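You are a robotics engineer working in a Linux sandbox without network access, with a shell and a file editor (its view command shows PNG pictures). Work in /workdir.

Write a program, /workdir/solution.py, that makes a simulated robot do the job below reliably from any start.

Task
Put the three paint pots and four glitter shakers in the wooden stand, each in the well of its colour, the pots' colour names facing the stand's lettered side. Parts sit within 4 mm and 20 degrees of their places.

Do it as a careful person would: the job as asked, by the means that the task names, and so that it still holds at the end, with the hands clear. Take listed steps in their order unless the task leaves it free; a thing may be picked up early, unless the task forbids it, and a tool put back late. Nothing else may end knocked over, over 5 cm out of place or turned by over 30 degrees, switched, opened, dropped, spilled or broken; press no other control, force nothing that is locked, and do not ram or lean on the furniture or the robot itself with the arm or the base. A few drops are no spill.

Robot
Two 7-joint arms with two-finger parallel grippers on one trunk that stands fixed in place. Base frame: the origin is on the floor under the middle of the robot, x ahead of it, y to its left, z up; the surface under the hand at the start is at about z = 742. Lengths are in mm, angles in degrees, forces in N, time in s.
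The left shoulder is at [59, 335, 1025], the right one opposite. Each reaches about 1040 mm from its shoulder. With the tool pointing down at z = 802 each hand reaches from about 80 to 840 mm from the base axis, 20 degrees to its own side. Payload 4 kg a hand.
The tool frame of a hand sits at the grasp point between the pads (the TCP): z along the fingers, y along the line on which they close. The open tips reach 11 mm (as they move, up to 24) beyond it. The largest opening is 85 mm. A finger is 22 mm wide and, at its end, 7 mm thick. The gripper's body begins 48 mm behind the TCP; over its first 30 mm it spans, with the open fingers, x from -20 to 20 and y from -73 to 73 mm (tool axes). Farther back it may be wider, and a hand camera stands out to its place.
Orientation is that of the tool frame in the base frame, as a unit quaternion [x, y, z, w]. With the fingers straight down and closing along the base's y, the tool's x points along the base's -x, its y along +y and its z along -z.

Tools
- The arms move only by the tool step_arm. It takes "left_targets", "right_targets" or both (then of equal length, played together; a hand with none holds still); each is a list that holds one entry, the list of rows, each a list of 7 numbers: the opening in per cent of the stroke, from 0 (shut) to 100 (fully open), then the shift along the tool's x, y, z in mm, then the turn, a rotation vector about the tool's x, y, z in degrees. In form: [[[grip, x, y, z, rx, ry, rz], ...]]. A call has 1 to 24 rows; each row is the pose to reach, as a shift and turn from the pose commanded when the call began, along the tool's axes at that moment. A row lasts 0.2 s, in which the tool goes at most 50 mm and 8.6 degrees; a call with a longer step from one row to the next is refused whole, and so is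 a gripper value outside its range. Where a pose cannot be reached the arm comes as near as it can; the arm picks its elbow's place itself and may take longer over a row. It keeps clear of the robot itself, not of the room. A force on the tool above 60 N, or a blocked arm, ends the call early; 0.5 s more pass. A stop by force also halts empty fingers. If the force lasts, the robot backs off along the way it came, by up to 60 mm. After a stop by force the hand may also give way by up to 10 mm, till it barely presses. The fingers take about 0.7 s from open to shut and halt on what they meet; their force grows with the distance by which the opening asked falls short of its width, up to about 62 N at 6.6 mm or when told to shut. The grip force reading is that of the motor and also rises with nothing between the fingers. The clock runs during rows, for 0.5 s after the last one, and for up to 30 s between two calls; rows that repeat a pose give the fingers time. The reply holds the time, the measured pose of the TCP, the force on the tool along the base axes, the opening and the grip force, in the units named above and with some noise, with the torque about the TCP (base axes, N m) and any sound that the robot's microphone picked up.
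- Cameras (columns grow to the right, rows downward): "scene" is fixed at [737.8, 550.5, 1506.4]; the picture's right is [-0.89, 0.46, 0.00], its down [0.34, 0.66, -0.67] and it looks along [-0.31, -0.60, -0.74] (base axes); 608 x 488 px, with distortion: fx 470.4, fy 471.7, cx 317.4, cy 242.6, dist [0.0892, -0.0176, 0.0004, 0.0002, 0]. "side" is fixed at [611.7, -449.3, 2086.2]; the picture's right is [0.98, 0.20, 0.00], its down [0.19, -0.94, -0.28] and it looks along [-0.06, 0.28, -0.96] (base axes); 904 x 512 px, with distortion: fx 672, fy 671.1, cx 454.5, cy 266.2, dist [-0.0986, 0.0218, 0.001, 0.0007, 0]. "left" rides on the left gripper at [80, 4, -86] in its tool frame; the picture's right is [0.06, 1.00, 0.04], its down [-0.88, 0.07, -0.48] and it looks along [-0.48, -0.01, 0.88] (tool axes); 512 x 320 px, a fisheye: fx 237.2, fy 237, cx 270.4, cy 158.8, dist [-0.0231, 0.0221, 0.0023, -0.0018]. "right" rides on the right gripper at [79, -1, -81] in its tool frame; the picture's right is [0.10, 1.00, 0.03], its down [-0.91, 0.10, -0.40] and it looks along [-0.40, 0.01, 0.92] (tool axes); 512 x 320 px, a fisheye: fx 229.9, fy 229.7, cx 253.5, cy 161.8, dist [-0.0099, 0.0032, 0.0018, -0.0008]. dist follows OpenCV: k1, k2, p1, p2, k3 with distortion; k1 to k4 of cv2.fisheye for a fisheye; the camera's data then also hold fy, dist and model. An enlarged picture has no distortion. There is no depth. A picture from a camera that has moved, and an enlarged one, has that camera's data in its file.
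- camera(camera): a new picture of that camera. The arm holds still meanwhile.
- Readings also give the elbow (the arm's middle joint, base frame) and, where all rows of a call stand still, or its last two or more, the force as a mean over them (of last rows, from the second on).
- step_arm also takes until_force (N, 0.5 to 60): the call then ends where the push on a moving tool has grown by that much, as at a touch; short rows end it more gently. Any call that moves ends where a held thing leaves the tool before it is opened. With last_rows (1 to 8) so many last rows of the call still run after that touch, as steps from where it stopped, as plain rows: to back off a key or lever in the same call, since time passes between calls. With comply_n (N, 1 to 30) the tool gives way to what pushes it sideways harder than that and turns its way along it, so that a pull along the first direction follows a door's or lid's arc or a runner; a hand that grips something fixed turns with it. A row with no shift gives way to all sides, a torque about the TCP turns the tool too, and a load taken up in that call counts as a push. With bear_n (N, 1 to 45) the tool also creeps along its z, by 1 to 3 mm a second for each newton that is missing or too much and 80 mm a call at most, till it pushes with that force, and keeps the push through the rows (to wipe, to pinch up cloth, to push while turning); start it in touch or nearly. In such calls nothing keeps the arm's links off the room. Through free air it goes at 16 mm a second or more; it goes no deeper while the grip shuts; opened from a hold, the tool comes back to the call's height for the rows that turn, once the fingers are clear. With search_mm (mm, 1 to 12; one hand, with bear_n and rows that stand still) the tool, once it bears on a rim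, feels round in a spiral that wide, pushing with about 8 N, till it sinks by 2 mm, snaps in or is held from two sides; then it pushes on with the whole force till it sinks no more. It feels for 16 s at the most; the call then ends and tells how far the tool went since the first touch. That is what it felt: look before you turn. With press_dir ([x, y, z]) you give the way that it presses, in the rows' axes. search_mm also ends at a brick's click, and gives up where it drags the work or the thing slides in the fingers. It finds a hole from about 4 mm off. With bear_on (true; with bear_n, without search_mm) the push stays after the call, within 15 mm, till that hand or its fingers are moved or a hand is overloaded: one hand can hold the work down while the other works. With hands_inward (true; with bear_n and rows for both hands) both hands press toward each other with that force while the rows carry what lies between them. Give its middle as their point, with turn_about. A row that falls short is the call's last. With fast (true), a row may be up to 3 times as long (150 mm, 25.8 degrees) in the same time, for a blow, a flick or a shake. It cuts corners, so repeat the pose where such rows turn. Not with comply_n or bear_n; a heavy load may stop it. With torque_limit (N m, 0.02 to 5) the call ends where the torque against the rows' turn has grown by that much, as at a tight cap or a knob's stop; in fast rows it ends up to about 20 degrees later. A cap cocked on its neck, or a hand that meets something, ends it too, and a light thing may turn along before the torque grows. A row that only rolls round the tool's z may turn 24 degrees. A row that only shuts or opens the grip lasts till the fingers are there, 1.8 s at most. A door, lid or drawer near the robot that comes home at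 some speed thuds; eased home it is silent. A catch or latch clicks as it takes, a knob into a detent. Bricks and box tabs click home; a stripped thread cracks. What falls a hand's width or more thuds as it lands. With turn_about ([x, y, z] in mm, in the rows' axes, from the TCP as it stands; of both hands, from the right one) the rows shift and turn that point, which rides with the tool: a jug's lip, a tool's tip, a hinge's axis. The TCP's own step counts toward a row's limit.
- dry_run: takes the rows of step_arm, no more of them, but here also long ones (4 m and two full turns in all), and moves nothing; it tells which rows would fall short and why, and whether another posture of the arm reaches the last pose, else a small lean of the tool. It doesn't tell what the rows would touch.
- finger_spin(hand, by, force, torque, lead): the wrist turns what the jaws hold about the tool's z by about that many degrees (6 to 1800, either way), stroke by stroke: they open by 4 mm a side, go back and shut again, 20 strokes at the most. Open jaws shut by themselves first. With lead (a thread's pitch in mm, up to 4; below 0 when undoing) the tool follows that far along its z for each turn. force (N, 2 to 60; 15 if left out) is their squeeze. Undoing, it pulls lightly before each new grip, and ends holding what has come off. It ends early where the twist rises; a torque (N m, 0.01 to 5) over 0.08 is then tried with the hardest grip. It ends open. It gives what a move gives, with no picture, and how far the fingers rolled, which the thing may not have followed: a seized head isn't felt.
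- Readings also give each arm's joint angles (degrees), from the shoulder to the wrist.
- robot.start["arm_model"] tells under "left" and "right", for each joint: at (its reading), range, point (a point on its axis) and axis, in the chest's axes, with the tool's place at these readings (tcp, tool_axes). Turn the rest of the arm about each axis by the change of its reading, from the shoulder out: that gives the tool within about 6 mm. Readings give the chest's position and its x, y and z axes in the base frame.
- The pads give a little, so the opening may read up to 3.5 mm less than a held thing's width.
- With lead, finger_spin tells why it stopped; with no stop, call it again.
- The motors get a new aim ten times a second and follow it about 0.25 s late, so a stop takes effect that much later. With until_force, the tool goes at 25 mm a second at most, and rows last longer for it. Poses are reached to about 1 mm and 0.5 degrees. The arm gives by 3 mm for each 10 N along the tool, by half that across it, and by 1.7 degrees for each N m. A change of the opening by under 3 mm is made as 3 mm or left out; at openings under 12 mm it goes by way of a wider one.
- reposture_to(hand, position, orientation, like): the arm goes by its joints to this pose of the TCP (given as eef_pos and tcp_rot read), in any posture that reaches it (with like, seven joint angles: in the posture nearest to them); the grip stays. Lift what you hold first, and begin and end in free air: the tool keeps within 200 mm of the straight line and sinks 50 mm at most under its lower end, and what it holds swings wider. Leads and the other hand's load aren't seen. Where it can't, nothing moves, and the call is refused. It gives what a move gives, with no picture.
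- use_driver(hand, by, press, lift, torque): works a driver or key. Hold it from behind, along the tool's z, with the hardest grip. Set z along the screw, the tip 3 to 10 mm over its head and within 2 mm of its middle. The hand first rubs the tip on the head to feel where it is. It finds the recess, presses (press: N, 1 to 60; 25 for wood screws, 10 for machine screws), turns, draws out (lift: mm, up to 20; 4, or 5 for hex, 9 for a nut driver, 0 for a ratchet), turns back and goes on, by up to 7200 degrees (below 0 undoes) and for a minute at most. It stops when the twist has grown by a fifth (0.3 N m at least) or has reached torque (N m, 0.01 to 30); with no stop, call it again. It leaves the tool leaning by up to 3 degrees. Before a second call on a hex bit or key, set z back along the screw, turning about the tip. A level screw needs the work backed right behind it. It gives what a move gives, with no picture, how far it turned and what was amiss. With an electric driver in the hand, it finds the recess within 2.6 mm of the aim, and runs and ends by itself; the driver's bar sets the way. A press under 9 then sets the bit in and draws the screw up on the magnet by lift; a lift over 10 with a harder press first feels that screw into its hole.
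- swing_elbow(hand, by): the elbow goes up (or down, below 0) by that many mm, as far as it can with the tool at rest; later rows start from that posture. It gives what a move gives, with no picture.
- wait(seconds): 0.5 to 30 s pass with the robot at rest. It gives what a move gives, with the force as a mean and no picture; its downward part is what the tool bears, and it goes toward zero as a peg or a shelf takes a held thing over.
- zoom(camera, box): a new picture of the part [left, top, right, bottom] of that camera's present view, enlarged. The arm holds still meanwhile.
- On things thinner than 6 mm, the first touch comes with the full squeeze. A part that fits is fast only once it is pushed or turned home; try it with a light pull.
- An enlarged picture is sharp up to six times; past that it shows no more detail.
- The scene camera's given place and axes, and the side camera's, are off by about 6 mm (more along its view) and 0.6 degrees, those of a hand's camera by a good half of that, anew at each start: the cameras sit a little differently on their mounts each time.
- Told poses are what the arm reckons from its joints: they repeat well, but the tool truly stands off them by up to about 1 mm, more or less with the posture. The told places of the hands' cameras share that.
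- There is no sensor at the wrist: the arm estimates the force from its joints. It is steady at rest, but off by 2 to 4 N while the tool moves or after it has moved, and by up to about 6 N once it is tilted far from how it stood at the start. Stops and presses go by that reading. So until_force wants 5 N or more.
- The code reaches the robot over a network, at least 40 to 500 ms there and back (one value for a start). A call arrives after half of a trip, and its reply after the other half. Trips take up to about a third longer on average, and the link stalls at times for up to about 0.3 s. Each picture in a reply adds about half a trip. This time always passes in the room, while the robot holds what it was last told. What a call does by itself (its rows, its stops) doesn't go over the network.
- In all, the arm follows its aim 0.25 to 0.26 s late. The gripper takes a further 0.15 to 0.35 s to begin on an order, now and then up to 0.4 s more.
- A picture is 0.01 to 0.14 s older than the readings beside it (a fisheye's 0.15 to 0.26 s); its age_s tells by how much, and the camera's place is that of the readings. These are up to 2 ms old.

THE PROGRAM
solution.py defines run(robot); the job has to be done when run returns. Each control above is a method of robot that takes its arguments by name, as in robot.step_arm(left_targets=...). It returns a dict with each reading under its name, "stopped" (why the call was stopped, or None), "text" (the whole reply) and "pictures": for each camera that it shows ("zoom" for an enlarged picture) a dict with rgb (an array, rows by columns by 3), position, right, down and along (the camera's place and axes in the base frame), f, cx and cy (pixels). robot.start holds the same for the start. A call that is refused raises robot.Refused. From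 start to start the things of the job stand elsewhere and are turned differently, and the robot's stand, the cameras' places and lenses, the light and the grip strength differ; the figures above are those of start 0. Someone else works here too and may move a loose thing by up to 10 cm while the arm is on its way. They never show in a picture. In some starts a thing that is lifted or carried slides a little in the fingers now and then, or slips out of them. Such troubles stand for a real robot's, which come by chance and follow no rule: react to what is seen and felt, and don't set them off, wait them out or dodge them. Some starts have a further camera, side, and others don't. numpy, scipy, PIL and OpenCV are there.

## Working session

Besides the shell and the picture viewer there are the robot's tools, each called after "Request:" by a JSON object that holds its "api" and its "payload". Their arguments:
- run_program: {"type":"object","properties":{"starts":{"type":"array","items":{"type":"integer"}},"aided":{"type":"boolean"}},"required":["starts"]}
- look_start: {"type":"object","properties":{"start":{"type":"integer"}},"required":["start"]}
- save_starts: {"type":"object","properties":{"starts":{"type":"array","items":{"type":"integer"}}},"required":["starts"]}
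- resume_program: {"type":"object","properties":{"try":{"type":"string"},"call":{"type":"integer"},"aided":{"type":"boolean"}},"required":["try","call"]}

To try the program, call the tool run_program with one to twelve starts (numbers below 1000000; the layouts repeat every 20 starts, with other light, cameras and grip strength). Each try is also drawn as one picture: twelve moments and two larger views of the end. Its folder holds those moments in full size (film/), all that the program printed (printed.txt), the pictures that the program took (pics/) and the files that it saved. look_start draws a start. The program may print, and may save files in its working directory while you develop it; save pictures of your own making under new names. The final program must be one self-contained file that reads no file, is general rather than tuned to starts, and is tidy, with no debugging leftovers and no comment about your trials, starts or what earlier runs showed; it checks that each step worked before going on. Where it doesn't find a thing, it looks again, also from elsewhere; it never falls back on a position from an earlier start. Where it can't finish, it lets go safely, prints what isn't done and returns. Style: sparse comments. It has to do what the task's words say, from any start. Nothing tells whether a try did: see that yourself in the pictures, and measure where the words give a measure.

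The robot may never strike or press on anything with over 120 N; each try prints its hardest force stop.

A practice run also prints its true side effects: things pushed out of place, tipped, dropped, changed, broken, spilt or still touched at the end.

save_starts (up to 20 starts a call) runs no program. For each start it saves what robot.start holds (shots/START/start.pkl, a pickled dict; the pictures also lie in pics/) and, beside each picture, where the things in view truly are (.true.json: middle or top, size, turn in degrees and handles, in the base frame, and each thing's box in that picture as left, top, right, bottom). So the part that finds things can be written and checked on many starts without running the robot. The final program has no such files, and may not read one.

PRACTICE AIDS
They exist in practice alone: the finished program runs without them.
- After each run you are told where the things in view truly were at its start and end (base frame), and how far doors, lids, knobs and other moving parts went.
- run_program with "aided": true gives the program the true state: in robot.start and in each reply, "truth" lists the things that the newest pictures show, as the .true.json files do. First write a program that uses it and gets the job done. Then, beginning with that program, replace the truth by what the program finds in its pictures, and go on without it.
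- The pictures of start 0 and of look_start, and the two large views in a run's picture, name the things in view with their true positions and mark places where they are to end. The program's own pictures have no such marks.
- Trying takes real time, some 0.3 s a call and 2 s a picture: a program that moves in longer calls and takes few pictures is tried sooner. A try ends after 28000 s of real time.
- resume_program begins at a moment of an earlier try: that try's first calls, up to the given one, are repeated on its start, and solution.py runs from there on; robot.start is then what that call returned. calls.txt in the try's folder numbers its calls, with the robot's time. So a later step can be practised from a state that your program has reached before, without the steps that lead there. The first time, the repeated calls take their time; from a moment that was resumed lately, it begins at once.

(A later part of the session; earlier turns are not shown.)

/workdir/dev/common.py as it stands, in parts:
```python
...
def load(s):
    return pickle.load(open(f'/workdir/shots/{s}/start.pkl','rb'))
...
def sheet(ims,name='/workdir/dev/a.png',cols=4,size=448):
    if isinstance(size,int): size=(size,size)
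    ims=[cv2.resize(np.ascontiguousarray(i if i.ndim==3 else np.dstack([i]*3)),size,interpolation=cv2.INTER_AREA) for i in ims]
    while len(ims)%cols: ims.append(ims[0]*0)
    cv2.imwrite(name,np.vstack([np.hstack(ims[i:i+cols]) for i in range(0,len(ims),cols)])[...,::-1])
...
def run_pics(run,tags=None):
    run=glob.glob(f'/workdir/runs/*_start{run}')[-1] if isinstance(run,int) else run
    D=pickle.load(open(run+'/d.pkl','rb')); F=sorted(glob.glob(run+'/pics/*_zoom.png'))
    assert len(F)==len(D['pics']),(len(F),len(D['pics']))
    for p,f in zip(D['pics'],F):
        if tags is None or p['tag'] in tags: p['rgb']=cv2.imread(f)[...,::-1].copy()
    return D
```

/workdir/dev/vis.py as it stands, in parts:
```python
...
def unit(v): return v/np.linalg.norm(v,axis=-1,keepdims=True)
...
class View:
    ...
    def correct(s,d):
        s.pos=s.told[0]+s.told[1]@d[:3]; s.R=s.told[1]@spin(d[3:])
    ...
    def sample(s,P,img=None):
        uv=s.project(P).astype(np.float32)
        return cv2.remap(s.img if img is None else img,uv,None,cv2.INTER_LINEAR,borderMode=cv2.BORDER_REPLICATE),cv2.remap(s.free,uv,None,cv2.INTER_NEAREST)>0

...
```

```bash
cd /workdir; cat dev/aided.py; cat dev/ik.py; cat dev/vis.py; cat dev/t5.py
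```

```text
import itertools, sys
def tip_depth(w): return 24.5-57.15*(0.996-np.sqrt(1-((w/2-4.9)/57.15)**2))
def hand_points(w):
    t,h=tip_depth(w),w/2
    B=[((-x,x),(s*y0,s*y1),(z0,z1)) for s in (-1,1) for x,y0,y1,z0,z1 in ((11,h,h+7,t-38,t),(8,h,h+13,t-38,t-7),(14,h,h+21,t-50,t-36),(19,h,max(h+31,52),t-75,t-43),(20,0,max(h+32,68),t-110,t-60))]
    B+=[((-38,38),(-42,42),(-140,-80)),((-55,-28),(-20,20),(-115,-70)),((38,98),(-15,15),(-120,-80)),((30,74),(-47,47),(-170,-122))]
    P=[]
    for b in B:
        g=np.stack(np.meshgrid(*[np.linspace(a,c,int(abs(c-a)/7)+2) for a,c in b],indexing='ij'),-1)
        m=np.ones(g.shape[:3],bool); m[1:-1,1:-1,1:-1]=0; P.append(g[m])
    return np.vstack(P)
X0,Y0,NX,NY=100,-700,950,1400
def heightmap(T,skip):
    H=np.zeros((NX,NY),np.float32); st=T['paint stand']; z0=st['foot_top_z'][0]; s=st['size'][0]/228; sz=st['size'][2]/50
    def disc(c,r,h):
        m=np.zeros_like(H); cv2.circle(m,(int(c[1]-Y0),int(c[0]-X0)),int(round(r)),float(h),-1); np.maximum(H,m,out=H)
    for y0,y1,h in ((-63,7,23.5),(7,63,50)):
        P=np.array([well(T,x,y) for x,y in ((-114,y0),(114,y0),(114,y1),(-114,y1))])
        cv2.fillConvexPoly(H,((P-[X0,Y0])[:,::-1]).round().astype(np.int32),h*sz)
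    for n,t in T.items():
        if n in(skip,'paint stand') or 'size' not in t or 'lid' in n or 'foot_top_z' not in t: continue
        h=t['foot_top_z'][1]-z0
        if 'stick' in n:
            d=np.array([np.cos(np.radians(t['yaw'])),np.sin(np.radians(t['yaw']))])*t['size'][0]*.19
            disc(t['centre'][:2]-d,14,h+4); disc(t['centre'][:2]+d,14,h+4)
        elif n in NAMES: disc(t['centre'],t['size'][0]/2,h+3*('pot' in n))
        elif h>10 and t['size'][0]<130: disc(t['centre'],t['size'][0]/2+2,h+3)
    return H
def well(T,x,y):
    st=T['paint stand']; a=np.radians(st['yaw']); s=st['size'][0]/228
    return np.array(st['centre'][:2])+s*np.array([x*np.cos(a)-y*np.sin(a),x*np.sin(a)+y*np.cos(a)])
def reach(h,q):
    R=tool_R(*q[3:]); w=np.array(q[:3])-309.5*R[:,2]-[60,330*SIGN[h],1025]
    return abs(wrap(q[3]-np.degrees(np.arctan2(w[1],w[0]))-180))<155 and 270<np.linalg.norm(w)<720
NAMES=['pot of white paint','pot of red paint','pot of purple paint']+[c+' glitter shaker' for c in('teal','gold','pink','black')]
L=[(390,90,70,0),(385,260,50,-14),(390,430,75,-8),(565,440,250,0),(565,270,280,12),(565,100,230,-15),(735,100,165,-20),(745,270,180,-12),(735,440,200,-20)]
def run(robot):
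    D={'start':{k:v for k,v in robot.start.items() if k!='pictures'},'pics':[]}
    so=sys.stdout; sys.stdout=open('log.txt','w')
    try: go(robot,D,so)
    finally: pickle.dump(D,open('d.pkl','wb')); sys.stdout.close(); sys.stdout=so
def go(robot,D,so):
    A=Arms(robot); T={}
    def upd(tr):
        for t in tr or []:
            n=t['name']
            if n=='bottle cap': n+=str(np.round(np.array(t['centre'])/20))
            if n in T and n in NAMES+['paint stand'] and n!=D.get('held') and np.linalg.norm(np.array(t['centre'])-T[n]['centre'])>3: print('MOVED',n,T[n]['centre'],t['centre'],T[n]['yaw'],t['yaw'],A.last['time_s'],file=so)
            T[n]=t
    def shot(h,P,half,tag,name=None):
        p=A.shot(h,P,half); upd(p['truth']); p.pop('rgb'); p['tag']=tag; p['name']=name; p['t']=A.last['time_s']; D['pics'].append(p)
        if name: print(tag,name,T[name]['centre'],T[name]['yaw'],T[name]['tilt'],T[name]['foot_top_z'])
    upd(robot.start['truth'])
    for i in range(9):
        l=L[i]; r=L[i//3*3+2-i%3]
        for k in (-1,1):
            off=np.array([14,14*(-1)**i,0])*k
            cams={'left':np.array([l[0],l[1],1140.])+off,'right':np.array([r[0],-r[1],1140.])+off}
            A.move({'left':cam_pose(cams['left'],l[2],l[3]),'right':cam_pose(cams['right'],-r[2],r[3])},hold=1)
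            for h in HANDS: shot(h,np.r_[(cams[h][:2]*3+A.q[h][:2])/4,780],.88,'survey')
    z0=T['paint stand']['foot_top_z'][0]; sz=T['paint stand']['size'][2]/50
    park={'left':[470,520,1050,190,0],'right':[470,-520,1050,-190,0]}
    A.move(park); cur=None
    def tidy(h):
        if abs(A.last[h+'_joint angles'][2])>55:
            q=A.q[h]; az=np.degrees(np.arctan2(q[1]-330*SIGN[h],q[0]-60))
            try:
                o=robot.reposture_to(hand=h,position=q[:3].tolist(),orientation=Rot.from_matrix(tool_R(*q[3:])).as_quat().tolist(),like=[-az*SIGN[h],30,0,80,0,70,float(wrap(SIGN[h]*(180+az-q[3])))]); A.last=o
                print('reposture',o[h+'_eef_pos'],o[h+'_joint angles'],o['time_s'],o['stopped'])
            except robot.Refused as e: print('refused',e,file=so)
    tidy('left'); tidy('right')
    slots=dict(zip(NAMES,[(0,-28),(-75,-28),(75,-28),(-84,35),(-28,35),(28,35),(84,35)]))
    for n in NAMES:
        pot='pot' in n
        for attempt in range(2):
            t=T[n]; c=np.array(t['centre']); top=t['foot_top_z'][1]+3*pot; w=t['size'][0]
            H=heightmap(T,n); DD=np.array([np.minimum(cv2.distanceTransform((H<=z).astype(np.uint8),cv2.DIST_L2,5),50).astype(np.float16) for z in range(0,180,4)])
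            def clear(q,P):
                W=P@tool_R(*q[3:]).T+q[:3]
                return DD[np.clip((W[:,2]-z0-2)//4,0,44).astype(int),(W[:,0]-X0).round().astype(int),(W[:,1]-Y0).round().astype(int)].min()
            P1,P2=hand_points(w+14),hand_points(w+6); best=None
            for h,yaw,pitch in itertools.product(HANDS,range(0,360,3 if pot else 15),(0,10,-10,20,-20)):
                q=np.r_[np.r_[c[:2],top-10]-tool_R(yaw,pitch)[:,2]*(tip_depth(w)-16),yaw,pitch]
                if not(reach(h,q) and reach(h,q+[0,0,170,0,0])): continue
                c1=clear(q,P1)
                for y2 in ([yaw+T['paint stand']['yaw']-t['yaw']] if pot else range(0,360,15)):
                    q2=np.r_[np.r_[well(T,*slots[n]),top-10+(6 if pot else 15)]-tool_R(y2,pitch)[:,2]*(tip_depth(w)-16),y2,pitch]
                    if not(reach(h,q2) and reach(h,q2+[0,0,160,0,0])): continue
                    c2=clear(q2,P2); sc=min(c1,12)+2*min(c2,5)-abs(pitch)*.2-abs(wrap(y2-yaw))*.005-50*(min(c1,c2)<2)
                    if best is None or sc>best[0]: best=(sc,h,q,q2,c1,c2)
            if best is None: print('noreach',n,file=so); break
            sc,h,q,q2,c1,c2=best; print('PLAN',n,best)
            if cur and cur!=h: A.move({cur:park[cur]}); tidy(cur)
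            cur=h
            if pot and not attempt:
                az=np.degrees(np.arctan2(c[1]-330*SIGN[h],c[0]-60))
                for a in (30,115,245,330):
                    yaw=az+a*SIGN[h]
                    for pitch in (0,-10,-20):
                        v=cam_pose([c[0]-210*np.cos(np.radians(yaw)),c[1]-210*np.sin(np.radians(yaw)),z0+285-pitch],yaw,pitch)
                        if A.ok(h,v): A.move({h:v},hold=1); shot(h,c,55,'label',n); break
            if min(c1,c2)<2: print('blocked',n,c1,c2,file=so); break
            up=lambda q,dz: q+[0,0,dz,0,0]
            A.move({h:up(q,z0+205-q[2])},g=(w+14)/.85)
            A.move({h:up(q,55)},hold=1); shot(h,np.r_[c[:2],top-10],60,'hover',n)
            if np.linalg.norm(T[n]['centre']-c)>3: A.move({h:up(q,z0+205-q[2])}); continue
            o=A.move({h:q},step=10,until_force=8)
            if o['stopped']: print('stop',n,o['stopped'],file=so); A.move({h:up(q,z0+205-q[2])}); continue
            o=A.move({h:q},g=0); shot(h,np.r_[c[:2],top-10],55,'shut',n); D['held']=n
            def rel(tag):
                d=np.array(T[n]['centre'])-A.last[h+'_eef_pos']; r=tool_R(*A.q[h][3:]).T@d; y=wrap(T[n]['yaw']-A.q[h][3])
                if tag!='shut' and (np.linalg.norm(r-D['rel'][0])>2.5 or abs(wrap(y-D['rel'][1]))>2 or T[n]['tilt']>1): print('SLID',tag,n,(r-D['rel'][0]).round(),wrap(y-D['rel'][1]),T[n]['tilt'],A.last['time_s'],file=so)
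                D['rel']=r,y
            rel('shut')
            lost=False
            for tag,g in (('lifted',up(q,170)),('over',up(q2,160)),('pre',up(q2,70 if pot else 65))):
                o=A.move({h:g},step=35,hold=1)
                shot(h,g[:3]-[0,0,45],.75,tag,n)
                if o['stopped'] or o[h+'_width']<w-6:
                    print('LOST',n,tag,o['stopped'],o[h+'_width'],o['time_s'],file=so); print(o['text']); lost=True; break
                rel(tag)
            if not lost:
                o=A.move({h:up(q2,-14)},step=5,until_force=7); print(o['text'][:300]); shot(h,A.q[h][:3]-[0,0,10],55,'seated',n); rel('seated')
                A.move({h:A.q[h]},g=(w+6)/.85)
                A.move({h:up(A.q[h],60)},step=20,hold=1); shot(h,q2[:3]-[0,0,10],.6,'after',n)
            A.move({h:up(A.q[h],z0+205-A.q[h][2])}); D['held']=None
            break
    A.move({cur:park[cur]},g=100)
    st=T['paint stand']; h='left' if st['centre'][1]>0 else 'right'
    A.move({h:cam_pose(np.r_[well(T,0,-230),z0+285],st['yaw']+90,0)},g=100,hold=1)
    shot(h,st['centre'],140,'final')
    print('floors',[T[n]['foot_top_z'][0]-z0 for n in NAMES],file=so)
import sys,re; sys.path.insert(0,'dev')
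from common import *
from lib1 import *
def fk(m,q):
    R=np.eye(3); t=np.zeros(3); ax=[];pt=[]
    for a,p,d in zip(np.array(m['axis']),np.array(m['point']),np.radians(q-np.array(m['at']))):
        ax.append(R@a); pt.append(R@p+t)
        Q=cv2.Rodrigues(a*d)[0]; t=t+R@(p-Q@p); R=R@Q
    P=R@m['tcp']+t; ax=np.array(ax)
    return P+[0,0,1025],R@np.array(m['tool_axes']).T,np.vstack([np.cross(ax,P-np.array(pt)).T/1000,ax.T])
for run,h in (('006_start107','left'),('006_start101','right')):
    D=pickle.load(open(f'runs/{run}/d.pkl','rb')); m=D['start']['arm_model'][h]
    q=np.array(m['at']); cur=np.r_[D['start'][h+'_eef_pos'],0,0]
    for line in open(f'runs/{run}/printed.txt'):
        if not line.startswith(h): continue
        g=[np.array(x.replace(',',' ').split(),float) for x in re.findall(r'\[(.*?)\]',line)]
        for t in np.linspace(0,1,40):
            w=cur+(g[0]-cur)*t
            for _ in range(2):
                P,R,J=fk(m,q); e=np.r_[(w[:3]-P)/1000,cv2.Rodrigues(tool_R(*w[3:])@R.T)[0].ravel()]
                q=q+np.degrees(J.T@np.linalg.solve(J@J.T+1e-4*np.eye(6),e))
        print(q.round(),g[3]); cur=g[0]; q=g[3].copy()
import numpy as np, cv2, itertools
from scipy.optimize import least_squares
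from scipy import ndimage as ndi
from scipy.spatial.transform import Rotation as Rot

def unit(v): return v/np.linalg.norm(v,axis=-1,keepdims=True)
def spin(v): return cv2.Rodrigues(np.radians(np.asarray(v,float)))[0]
def tip_depth(w): return 24-57.15*(0.996-np.sqrt(1-((w/2-4.9)/57.15)**2))+.5

def finger_boxes(w):
    t,h=tip_depth(w),w/2
    out=[]
    for s in (-1,1):
        for x,y0,y1,z0,z1 in ((11,h,h+7,t-38,t),(8,h,h+13,t-38,t-7),(14,h,h+21,t-50,t-36),(19,0,max(h+31,52),t-75,t-43),(20,0,max(h+32,68),t-110,t-60)):
            out.append(((-x,x),(s*y0,s*y1),(z0,z1)))
    return out

class View:
    def __init__(s,p):
        s.rgb=p['rgb']; s.f=p['f']; s.c=np.array([p['cx'],p['cy']]); s.hand=p['hand']
        s.told=np.array(p['position']),np.array([p['right'],p['down'],p['along']]).T
        s.img=s.rgb.astype(np.float32)
        s.correct(np.zeros(6))
        R=Rot.from_quat(p['rot']).as_matrix()
        m=np.zeros(s.rgb.shape[:2],np.uint8)
        for b in finger_boxes(p['width']):
            P=np.array(list(itertools.product(*b)))@R.T+p['tcp']
            cv2.fillConvexPoly(m,cv2.convexHull(s.project(P).astype(np.int32)),1)
        s.free=(cv2.distanceTransform(1-m,cv2.DIST_L2,3)>0.04*s.f).astype(np.uint8)
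    def correct(s,d):
        s.pos=s.told[0]+s.told[1]@d[:3]; s.R=s.told[1]@spin(d[3:])
    def project(s,P):
        X=(P-s.pos)@s.R
        return X[...,:2]/np.maximum(X[...,2:],5)*s.f+s.c
    def rays(s,uv):
        return unit(np.concatenate([(uv-s.c)/s.f,np.ones_like(uv[...,:1])],-1))
    def sample(s,P,img=None):
        uv=s.project(P).astype(np.float32)
        return cv2.remap(s.img if img is None else img,uv,None,cv2.INTER_LINEAR,borderMode=cv2.BORDER_REPLICATE),cv2.remap(s.free,uv,None,cv2.INTER_NEAREST)>0

def calibrate(views,verbose=False):
    sift=cv2.SIFT_create(900,contrastThreshold=0.012,enable_precise_upscale=True)
    feats=[]
    for v in views:
        k,d=sift.detectAndCompute(cv2.cvtColor(v.rgb,cv2.COLOR_RGB2GRAY),v.free)
        feats.append((v.rays(np.array([p.pt for p in k])),np.sqrt(d/d.sum(1,keepdims=True))))
    I,J,A,B=[],[],[],[]
    for i,j in itertools.combinations(range(len(views)),2):
        if not 40<np.linalg.norm(views[i].pos-views[j].pos)<450: continue
        for m,n in cv2.BFMatcher().knnMatch(feats[i][1],feats[j][1],k=2):
            if m.distance<0.75*n.distance:
                I.append(i);J.append(j);A.append(feats[i][0][m.queryIdx]);B.append(feats[j][0][m.trainIdx])
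    I,J,A,B=map(np.array,(I,J,A,B))
    def meet(x):
        for v in views: v.correct(x[:6] if v.hand=='left' else x[6:])
        pos=np.array([v.pos for v in views]);R=np.array([v.R for v in views])
        a=np.einsum('nij,nj->ni',R[I],A);b=np.einsum('nij,nj->ni',R[J],B)
        n=np.cross(a,b); d=pos[J]-pos[I]; n2=(n*n).sum(1)
        ta=(np.cross(d,b)*n).sum(1)/n2; tb=(np.cross(d,a)*n).sum(1)/n2
        return (d*n).sum(1)/np.sqrt(n2)/np.hypot(ta,tb)*1000,pos[I]+a*ta[:,None]
    x=np.zeros(12); prior=np.tile([4,4,4,.4,.4,.4],2)
    for gate in (25,8,4):
        r,P=meet(x); keep=(abs(r)<gate)&(P[:,2]>-80)&(P[:,2]<950)
        res=least_squares(lambda x:np.r_[meet(x)[0][keep],x/prior],x,loss='cauchy',f_scale=gate/5,x_scale=prior); x=res.x
    r,P=meet(x)
    if verbose: print(len(r),keep.sum(),(P[keep,2]>650).sum(),'med',np.median(abs(r[keep])).round(2),x.round(2),'floor',np.median(P[keep&(P[:,2]<30),2]).round(1))
    return x

CELL=2.; X0,Y0,NX,NY=150.,-660.,410,660
def plane_warp(v,img,z,x0,y0,cell,shape,flags=cv2.INTER_LINEAR,border=cv2.BORDER_REPLICATE):
    K=np.array([[v.f,0,v.c[0]],[0,v.f,v.c[1]],[0,0,1]])
    H=K@v.R.T@np.array([[0,cell,x0-v.pos[0]],[cell,0,y0-v.pos[1]],[0,0,z-v.pos[2]]])
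    return cv2.warpPerspective(img,H,shape[::-1],flags=flags|cv2.WARP_INVERSE_MAP,borderMode=border)
def sweep(views,zs,eps=1.5,sg=1.6):
    vol=[];cnt=[]
    G=[cv2.GaussianBlur(np.sqrt(v.img@np.float32([.2,.4,.4]))*16,(0,0),.7) for v in views]
    for z in zs:
        S=np.zeros((NX,NY,2),np.float32);Q=np.zeros((NX,NY),np.float32);N=Q.copy()
        for v,g in zip(views,G):
            i,j=int((v.pos[0]-X0)/CELL),int((v.pos[1]-Y0)/CELL); r=int((v.pos[2]-z)*1.1/CELL)
            a,b,c,d=max(0,i-r),min(NX,i+r),max(0,j-r),min(NY,j+r)
            w=plane_warp(v,g,z,X0+a*CELL,Y0+c*CELL,CELL,(b-a,d-c))
            m=plane_warp(v,v.free,z,X0+a*CELL,Y0+c*CELL,CELL,(b-a,d-c),cv2.INTER_NEAREST,cv2.BORDER_CONSTANT)
            gx,gy=cv2.Sobel(w,-1,1,0,scale=1/8),cv2.Sobel(w,-1,0,1,scale=1/8)
            e=gx*gx+gy*gy
            k=m/np.sqrt(cv2.GaussianBlur(e,(0,0),sg)+eps**2)
            S[a:b,c:d,0]+=gx*k;S[a:b,c:d,1]+=gy*k;Q[a:b,c:d]+=e*k*k;N[a:b,c:d]+=m
        vol.append(cv2.GaussianBlur((S[...,0]**2+S[...,1]**2-Q)/(N*(N-1)+1.5),(0,0),sg));cnt.append(N.astype(np.uint8))
    return np.array(vol),np.array(cnt)

def stereo_points(a,b,f=260,n=640):
    base=np.linalg.norm(b.pos-a.pos); ex=unit(b.pos-a.pos); ey=unit(np.cross([0,0,-1.],ex)); R=np.array([ex,ey,np.cross(ex,ey)])
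    g=(np.arange(n)-n/2)/f
    rays=np.stack(np.broadcast_arrays(g[None,:],g[:,None],1.),-1)@R
    (A,ma),(B,mb)=(v.sample(v.pos+rays*300) for v in (a,b))
    ims=[cv2.copyMakeBorder((np.sqrt(I*m[...,None])*15.9).astype(np.uint8),0,0,80,0,cv2.BORDER_CONSTANT) for I,m in ((A,ma),(B*(A[ma&mb].mean()/B[ma&mb].mean()),mb))]
    sg=cv2.StereoSGBM_create(0,80,5,P1=300,P2=2400,disp12MaxDiff=1,preFilterCap=31,uniquenessRatio=12,speckleWindowSize=40,speckleRange=1,mode=cv2.STEREO_SGBM_MODE_HH)
    d=sg.compute(*ims)[:,80:]/16.
    i,j=np.nonzero(cv2.erode(ma.astype(np.uint8),np.ones((7,7)))*(d>15))
    k=cv2.erode(mb.astype(np.uint8),np.ones((7,7)))[i,np.maximum(0,j-d[i,j].round().astype(int))]>0
    i,j=i[k],j[k]
    return a.pos+rays[i,j]*(base*f/d[i,j])[:,None],d*ma,ims[0][:,80:]

def fuse(clouds,z0):
    shape=(NX,NY,60); lo=np.array([X0,Y0,z0-20]); step=np.array([CELL,CELL,4.])
    votes=np.zeros(shape,np.uint8); kept=[]
    for P in clouds:
        I=np.round((P-lo)/step).astype(int); ok=((I>0)&(I<np.array(shape)-1)).all(1); P,I=P[ok],I[ok]
        seen=np.zeros(shape,bool)
        for o in itertools.product((-1,0,1),repeat=3):
            if abs(o[0])+abs(o[1])<2: seen[tuple((I+o).T)]=True
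        votes+=seen; kept.append((P,I))
    return np.vstack([P[votes[tuple(I.T)]>=2] for P,I in kept])
import sys,time; sys.path.insert(0,'dev')
from common import *
from vis import *
C=pickle.load(open('dev/cal.pkl','rb')); ims=[]
for s in (100,121,127,109):
    D=run_pics(s,['survey']); S=[p for p in D['pics'] if p['tag']=='survey']; V=[View(p) for p in S]
    for v in V: v.correct(C[s][:6] if v.hand=='left' else C[s][6:])
    T={(t['name'],tuple(np.round(np.array(t['centre'])/20))):t for p in S for t in p['truth'] if 'size' in t}; z0=[t for t in T.values() if t['name']=='paint stand'][0]['foot_top_z'][0]
    t=time.time(); P=fuse([stereo_points(V[i],V[i+2])[0] for i in range(36) if i%4<2],z0); print(time.time()-t,len(P))
    H=np.full((NX,NY),-25,np.float32); I=np.round((P[:,:2]-[X0,Y0])/CELL).astype(int); np.maximum.at(H,tuple(I.T),P[:,2]-z0)
    H=cv2.medianBlur(H,3)
    im=cv2.resize(cv2.applyColorMap(((H+25)*1.35).clip(0,255).astype(np.uint8),cv2.COLORMAP_TURBO)[...,::-1],None,fx=2,fy=2,interpolation=0)
    for t in T.values():
        if 'stand' in t['name']: continue
        if 'stick' in t['name']:
            i,j=np.round((np.array(t['centre'][:2])-[X0,Y0])/CELL).astype(int); print('stick',t['foot_top_z'][1]-z0,H[i-22:i+22,j-22:j+22].max()); continue
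        cv2.circle(im,(int(t['centre'][1]-Y0),int(t['centre'][0]-X0)),int(t['size'][0]/2),(255,255,255))
    ims.append(im)
sheet(ims,cols=2,size=(990,615))
```

View /workdir/start0/pics/000_side.png

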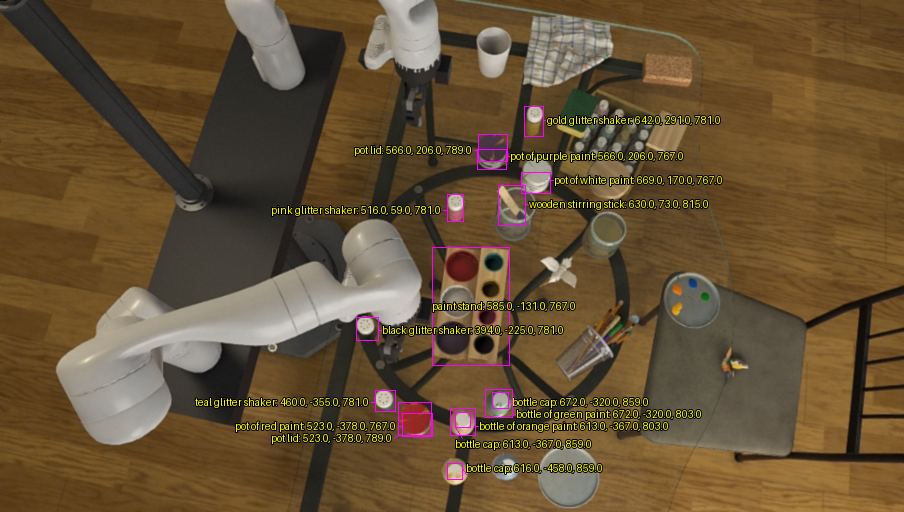

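```bash
cd /workdir; cat > dev/t6.py <<'E'
import sys; sys.path.insert(0,'dev')
from common import *
D=run_pics(100)
ims=[p['rgb'] for p in D['pics'] if p['name'] in('pot of red paint',)]+[p['rgb'] for p in D['pics'] if p['name'] in('gold glitter shaker',)]+[D['pics'][-1]['rgb']]+[D['pics'][12]['rgb']]
sheet(ims,cols=5,size=380)
print(D['start'].keys())
E
python3 dev/t6.py
```

```text
dict_keys(['stopped', 'text', 'time_s', 'left_eef_pos', 'left_tcp_rot', 'left_force', 'left_ft_torque', 'left_width', 'left_grasp_force', 'left_joint angles', 'left_elbow', 'right_eef_pos', 'right_tcp_rot', 'right_force', 'right_ft_torque', 'right_width', 'right_grasp_force', 'right_joint angles', 'right_elbow', 'chest position', 'chest axes', 'truth', 'arm_model'])
```

View /workdir/dev/a.png

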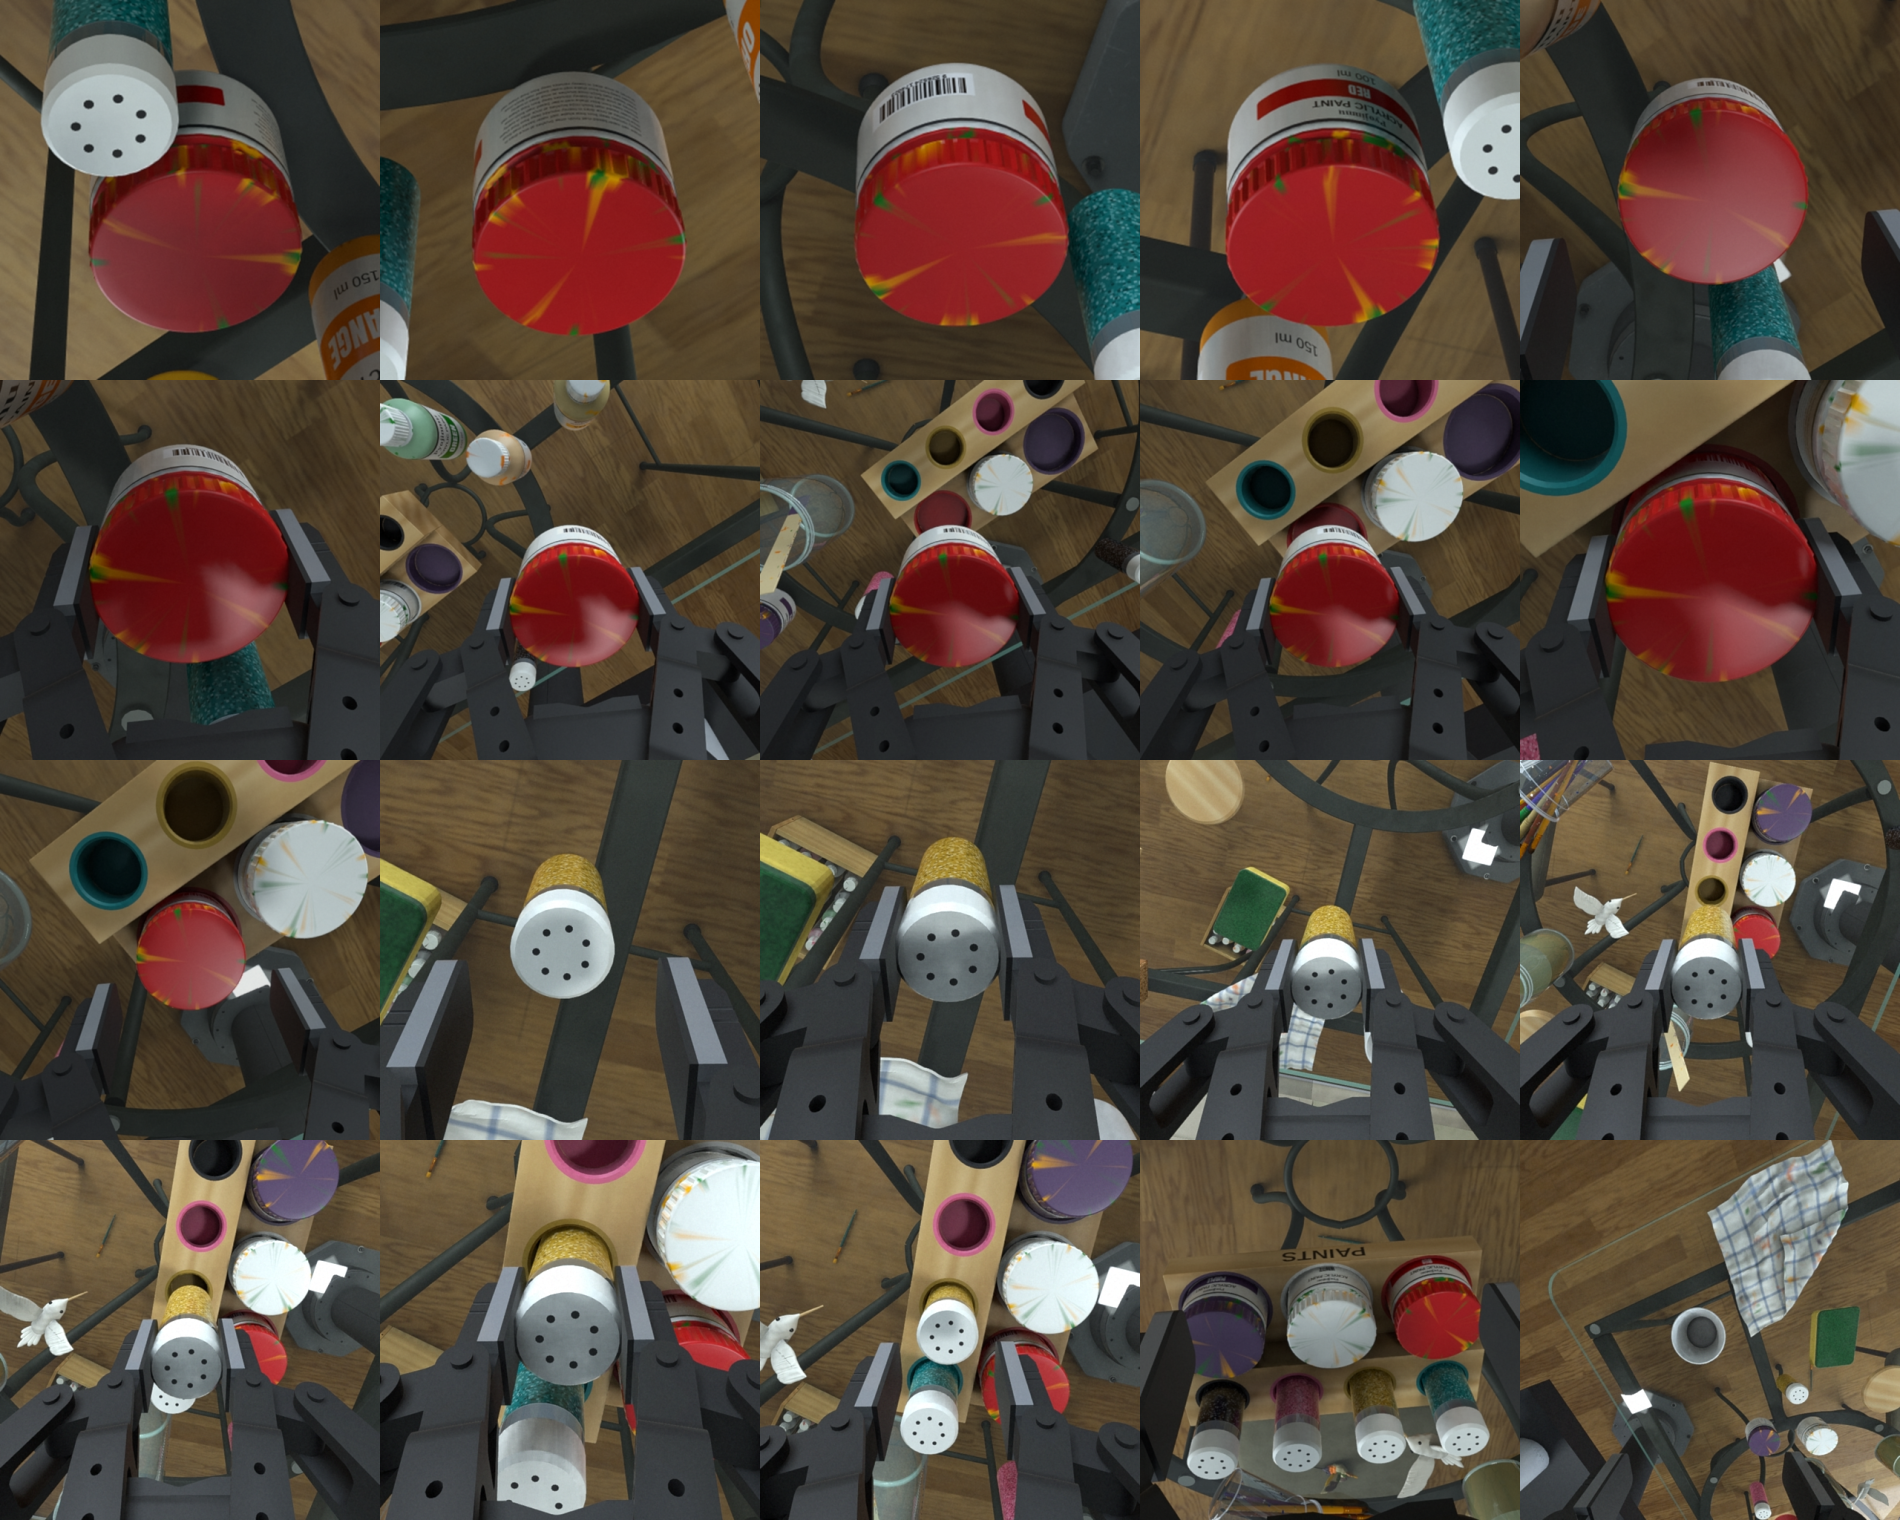

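```bash
cd /workdir; cat > dev/t6.py <<'E'
import sys; sys.path.insert(0,'dev')
from common import *
from vis import *
C=pickle.load(open('dev/cal.pkl','rb')); ims=[]
for s in (100,121,103,124,106,109):
    D=run_pics(s,['label'])
    for n in ('white','red','purple'):
        n=f'pot of {n} paint'
        S=[p for p in D['pics'] if p['tag']=='label' and p['name']==n]
        acc=np.zeros((200,720,3)); W=np.zeros((200,720,1))+1e-9
        for p in S:
            t=[t for t in p['truth'] if t['name']==n]
            if not t: continue
            t=t[0]; v=View(p); v.correct(C[s][:6] if v.hand=='left' else C[s][6:])
            a=np.radians(t['yaw']-90+np.arange(-180,180,.5)); z=np.arange(50,0,-.25)*t['size'][2]/50+t['foot_top_z'][0]
            N=np.stack([np.cos(a),np.sin(a),0*a],-1); P=np.r_[t['centre'][:2],0]+N[None]*(t['size'][0]/2-.3)+z[:,None,None]*[0,0,1]
            c,ok=v.sample(P); d=v.pos-P; d[...,2]=0; w=(np.maximum(0,(unit(d)*N).sum(-1))**12*ok)[...,None]
            acc+=c*w; W+=w
        if s==100: print(t)
        ims.append((np.sqrt(acc/W)*16).clip(0,255).astype(np.uint8))
sheet(ims,cols=3,size=(648,180))
E
python3 dev/t6.py
```

```text
{'name': 'pot of white paint', 'centre': [669.0, 170.0, 767.0], 'size': [60.0, 60.0, 50.0], 'yaw': -4.0, 'tilt': 0, 'foot_top_z': [742.0, 792.0]}
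{'name': 'pot of red paint', 'centre': [523.0, -378.0, 767.0], 'size': [60.0, 60.0, 50.0], 'yaw': -89.0, 'tilt': 0, 'foot_top_z': [742.0, 792.0]}
{'name': 'pot of purple paint', 'centre': [566.0, 206.0, 767.0], 'size': [60.0, 60.0, 50.0], 'yaw': -50.0, 'tilt': 0, 'foot_top_z': [742.0, 792.0]}
```

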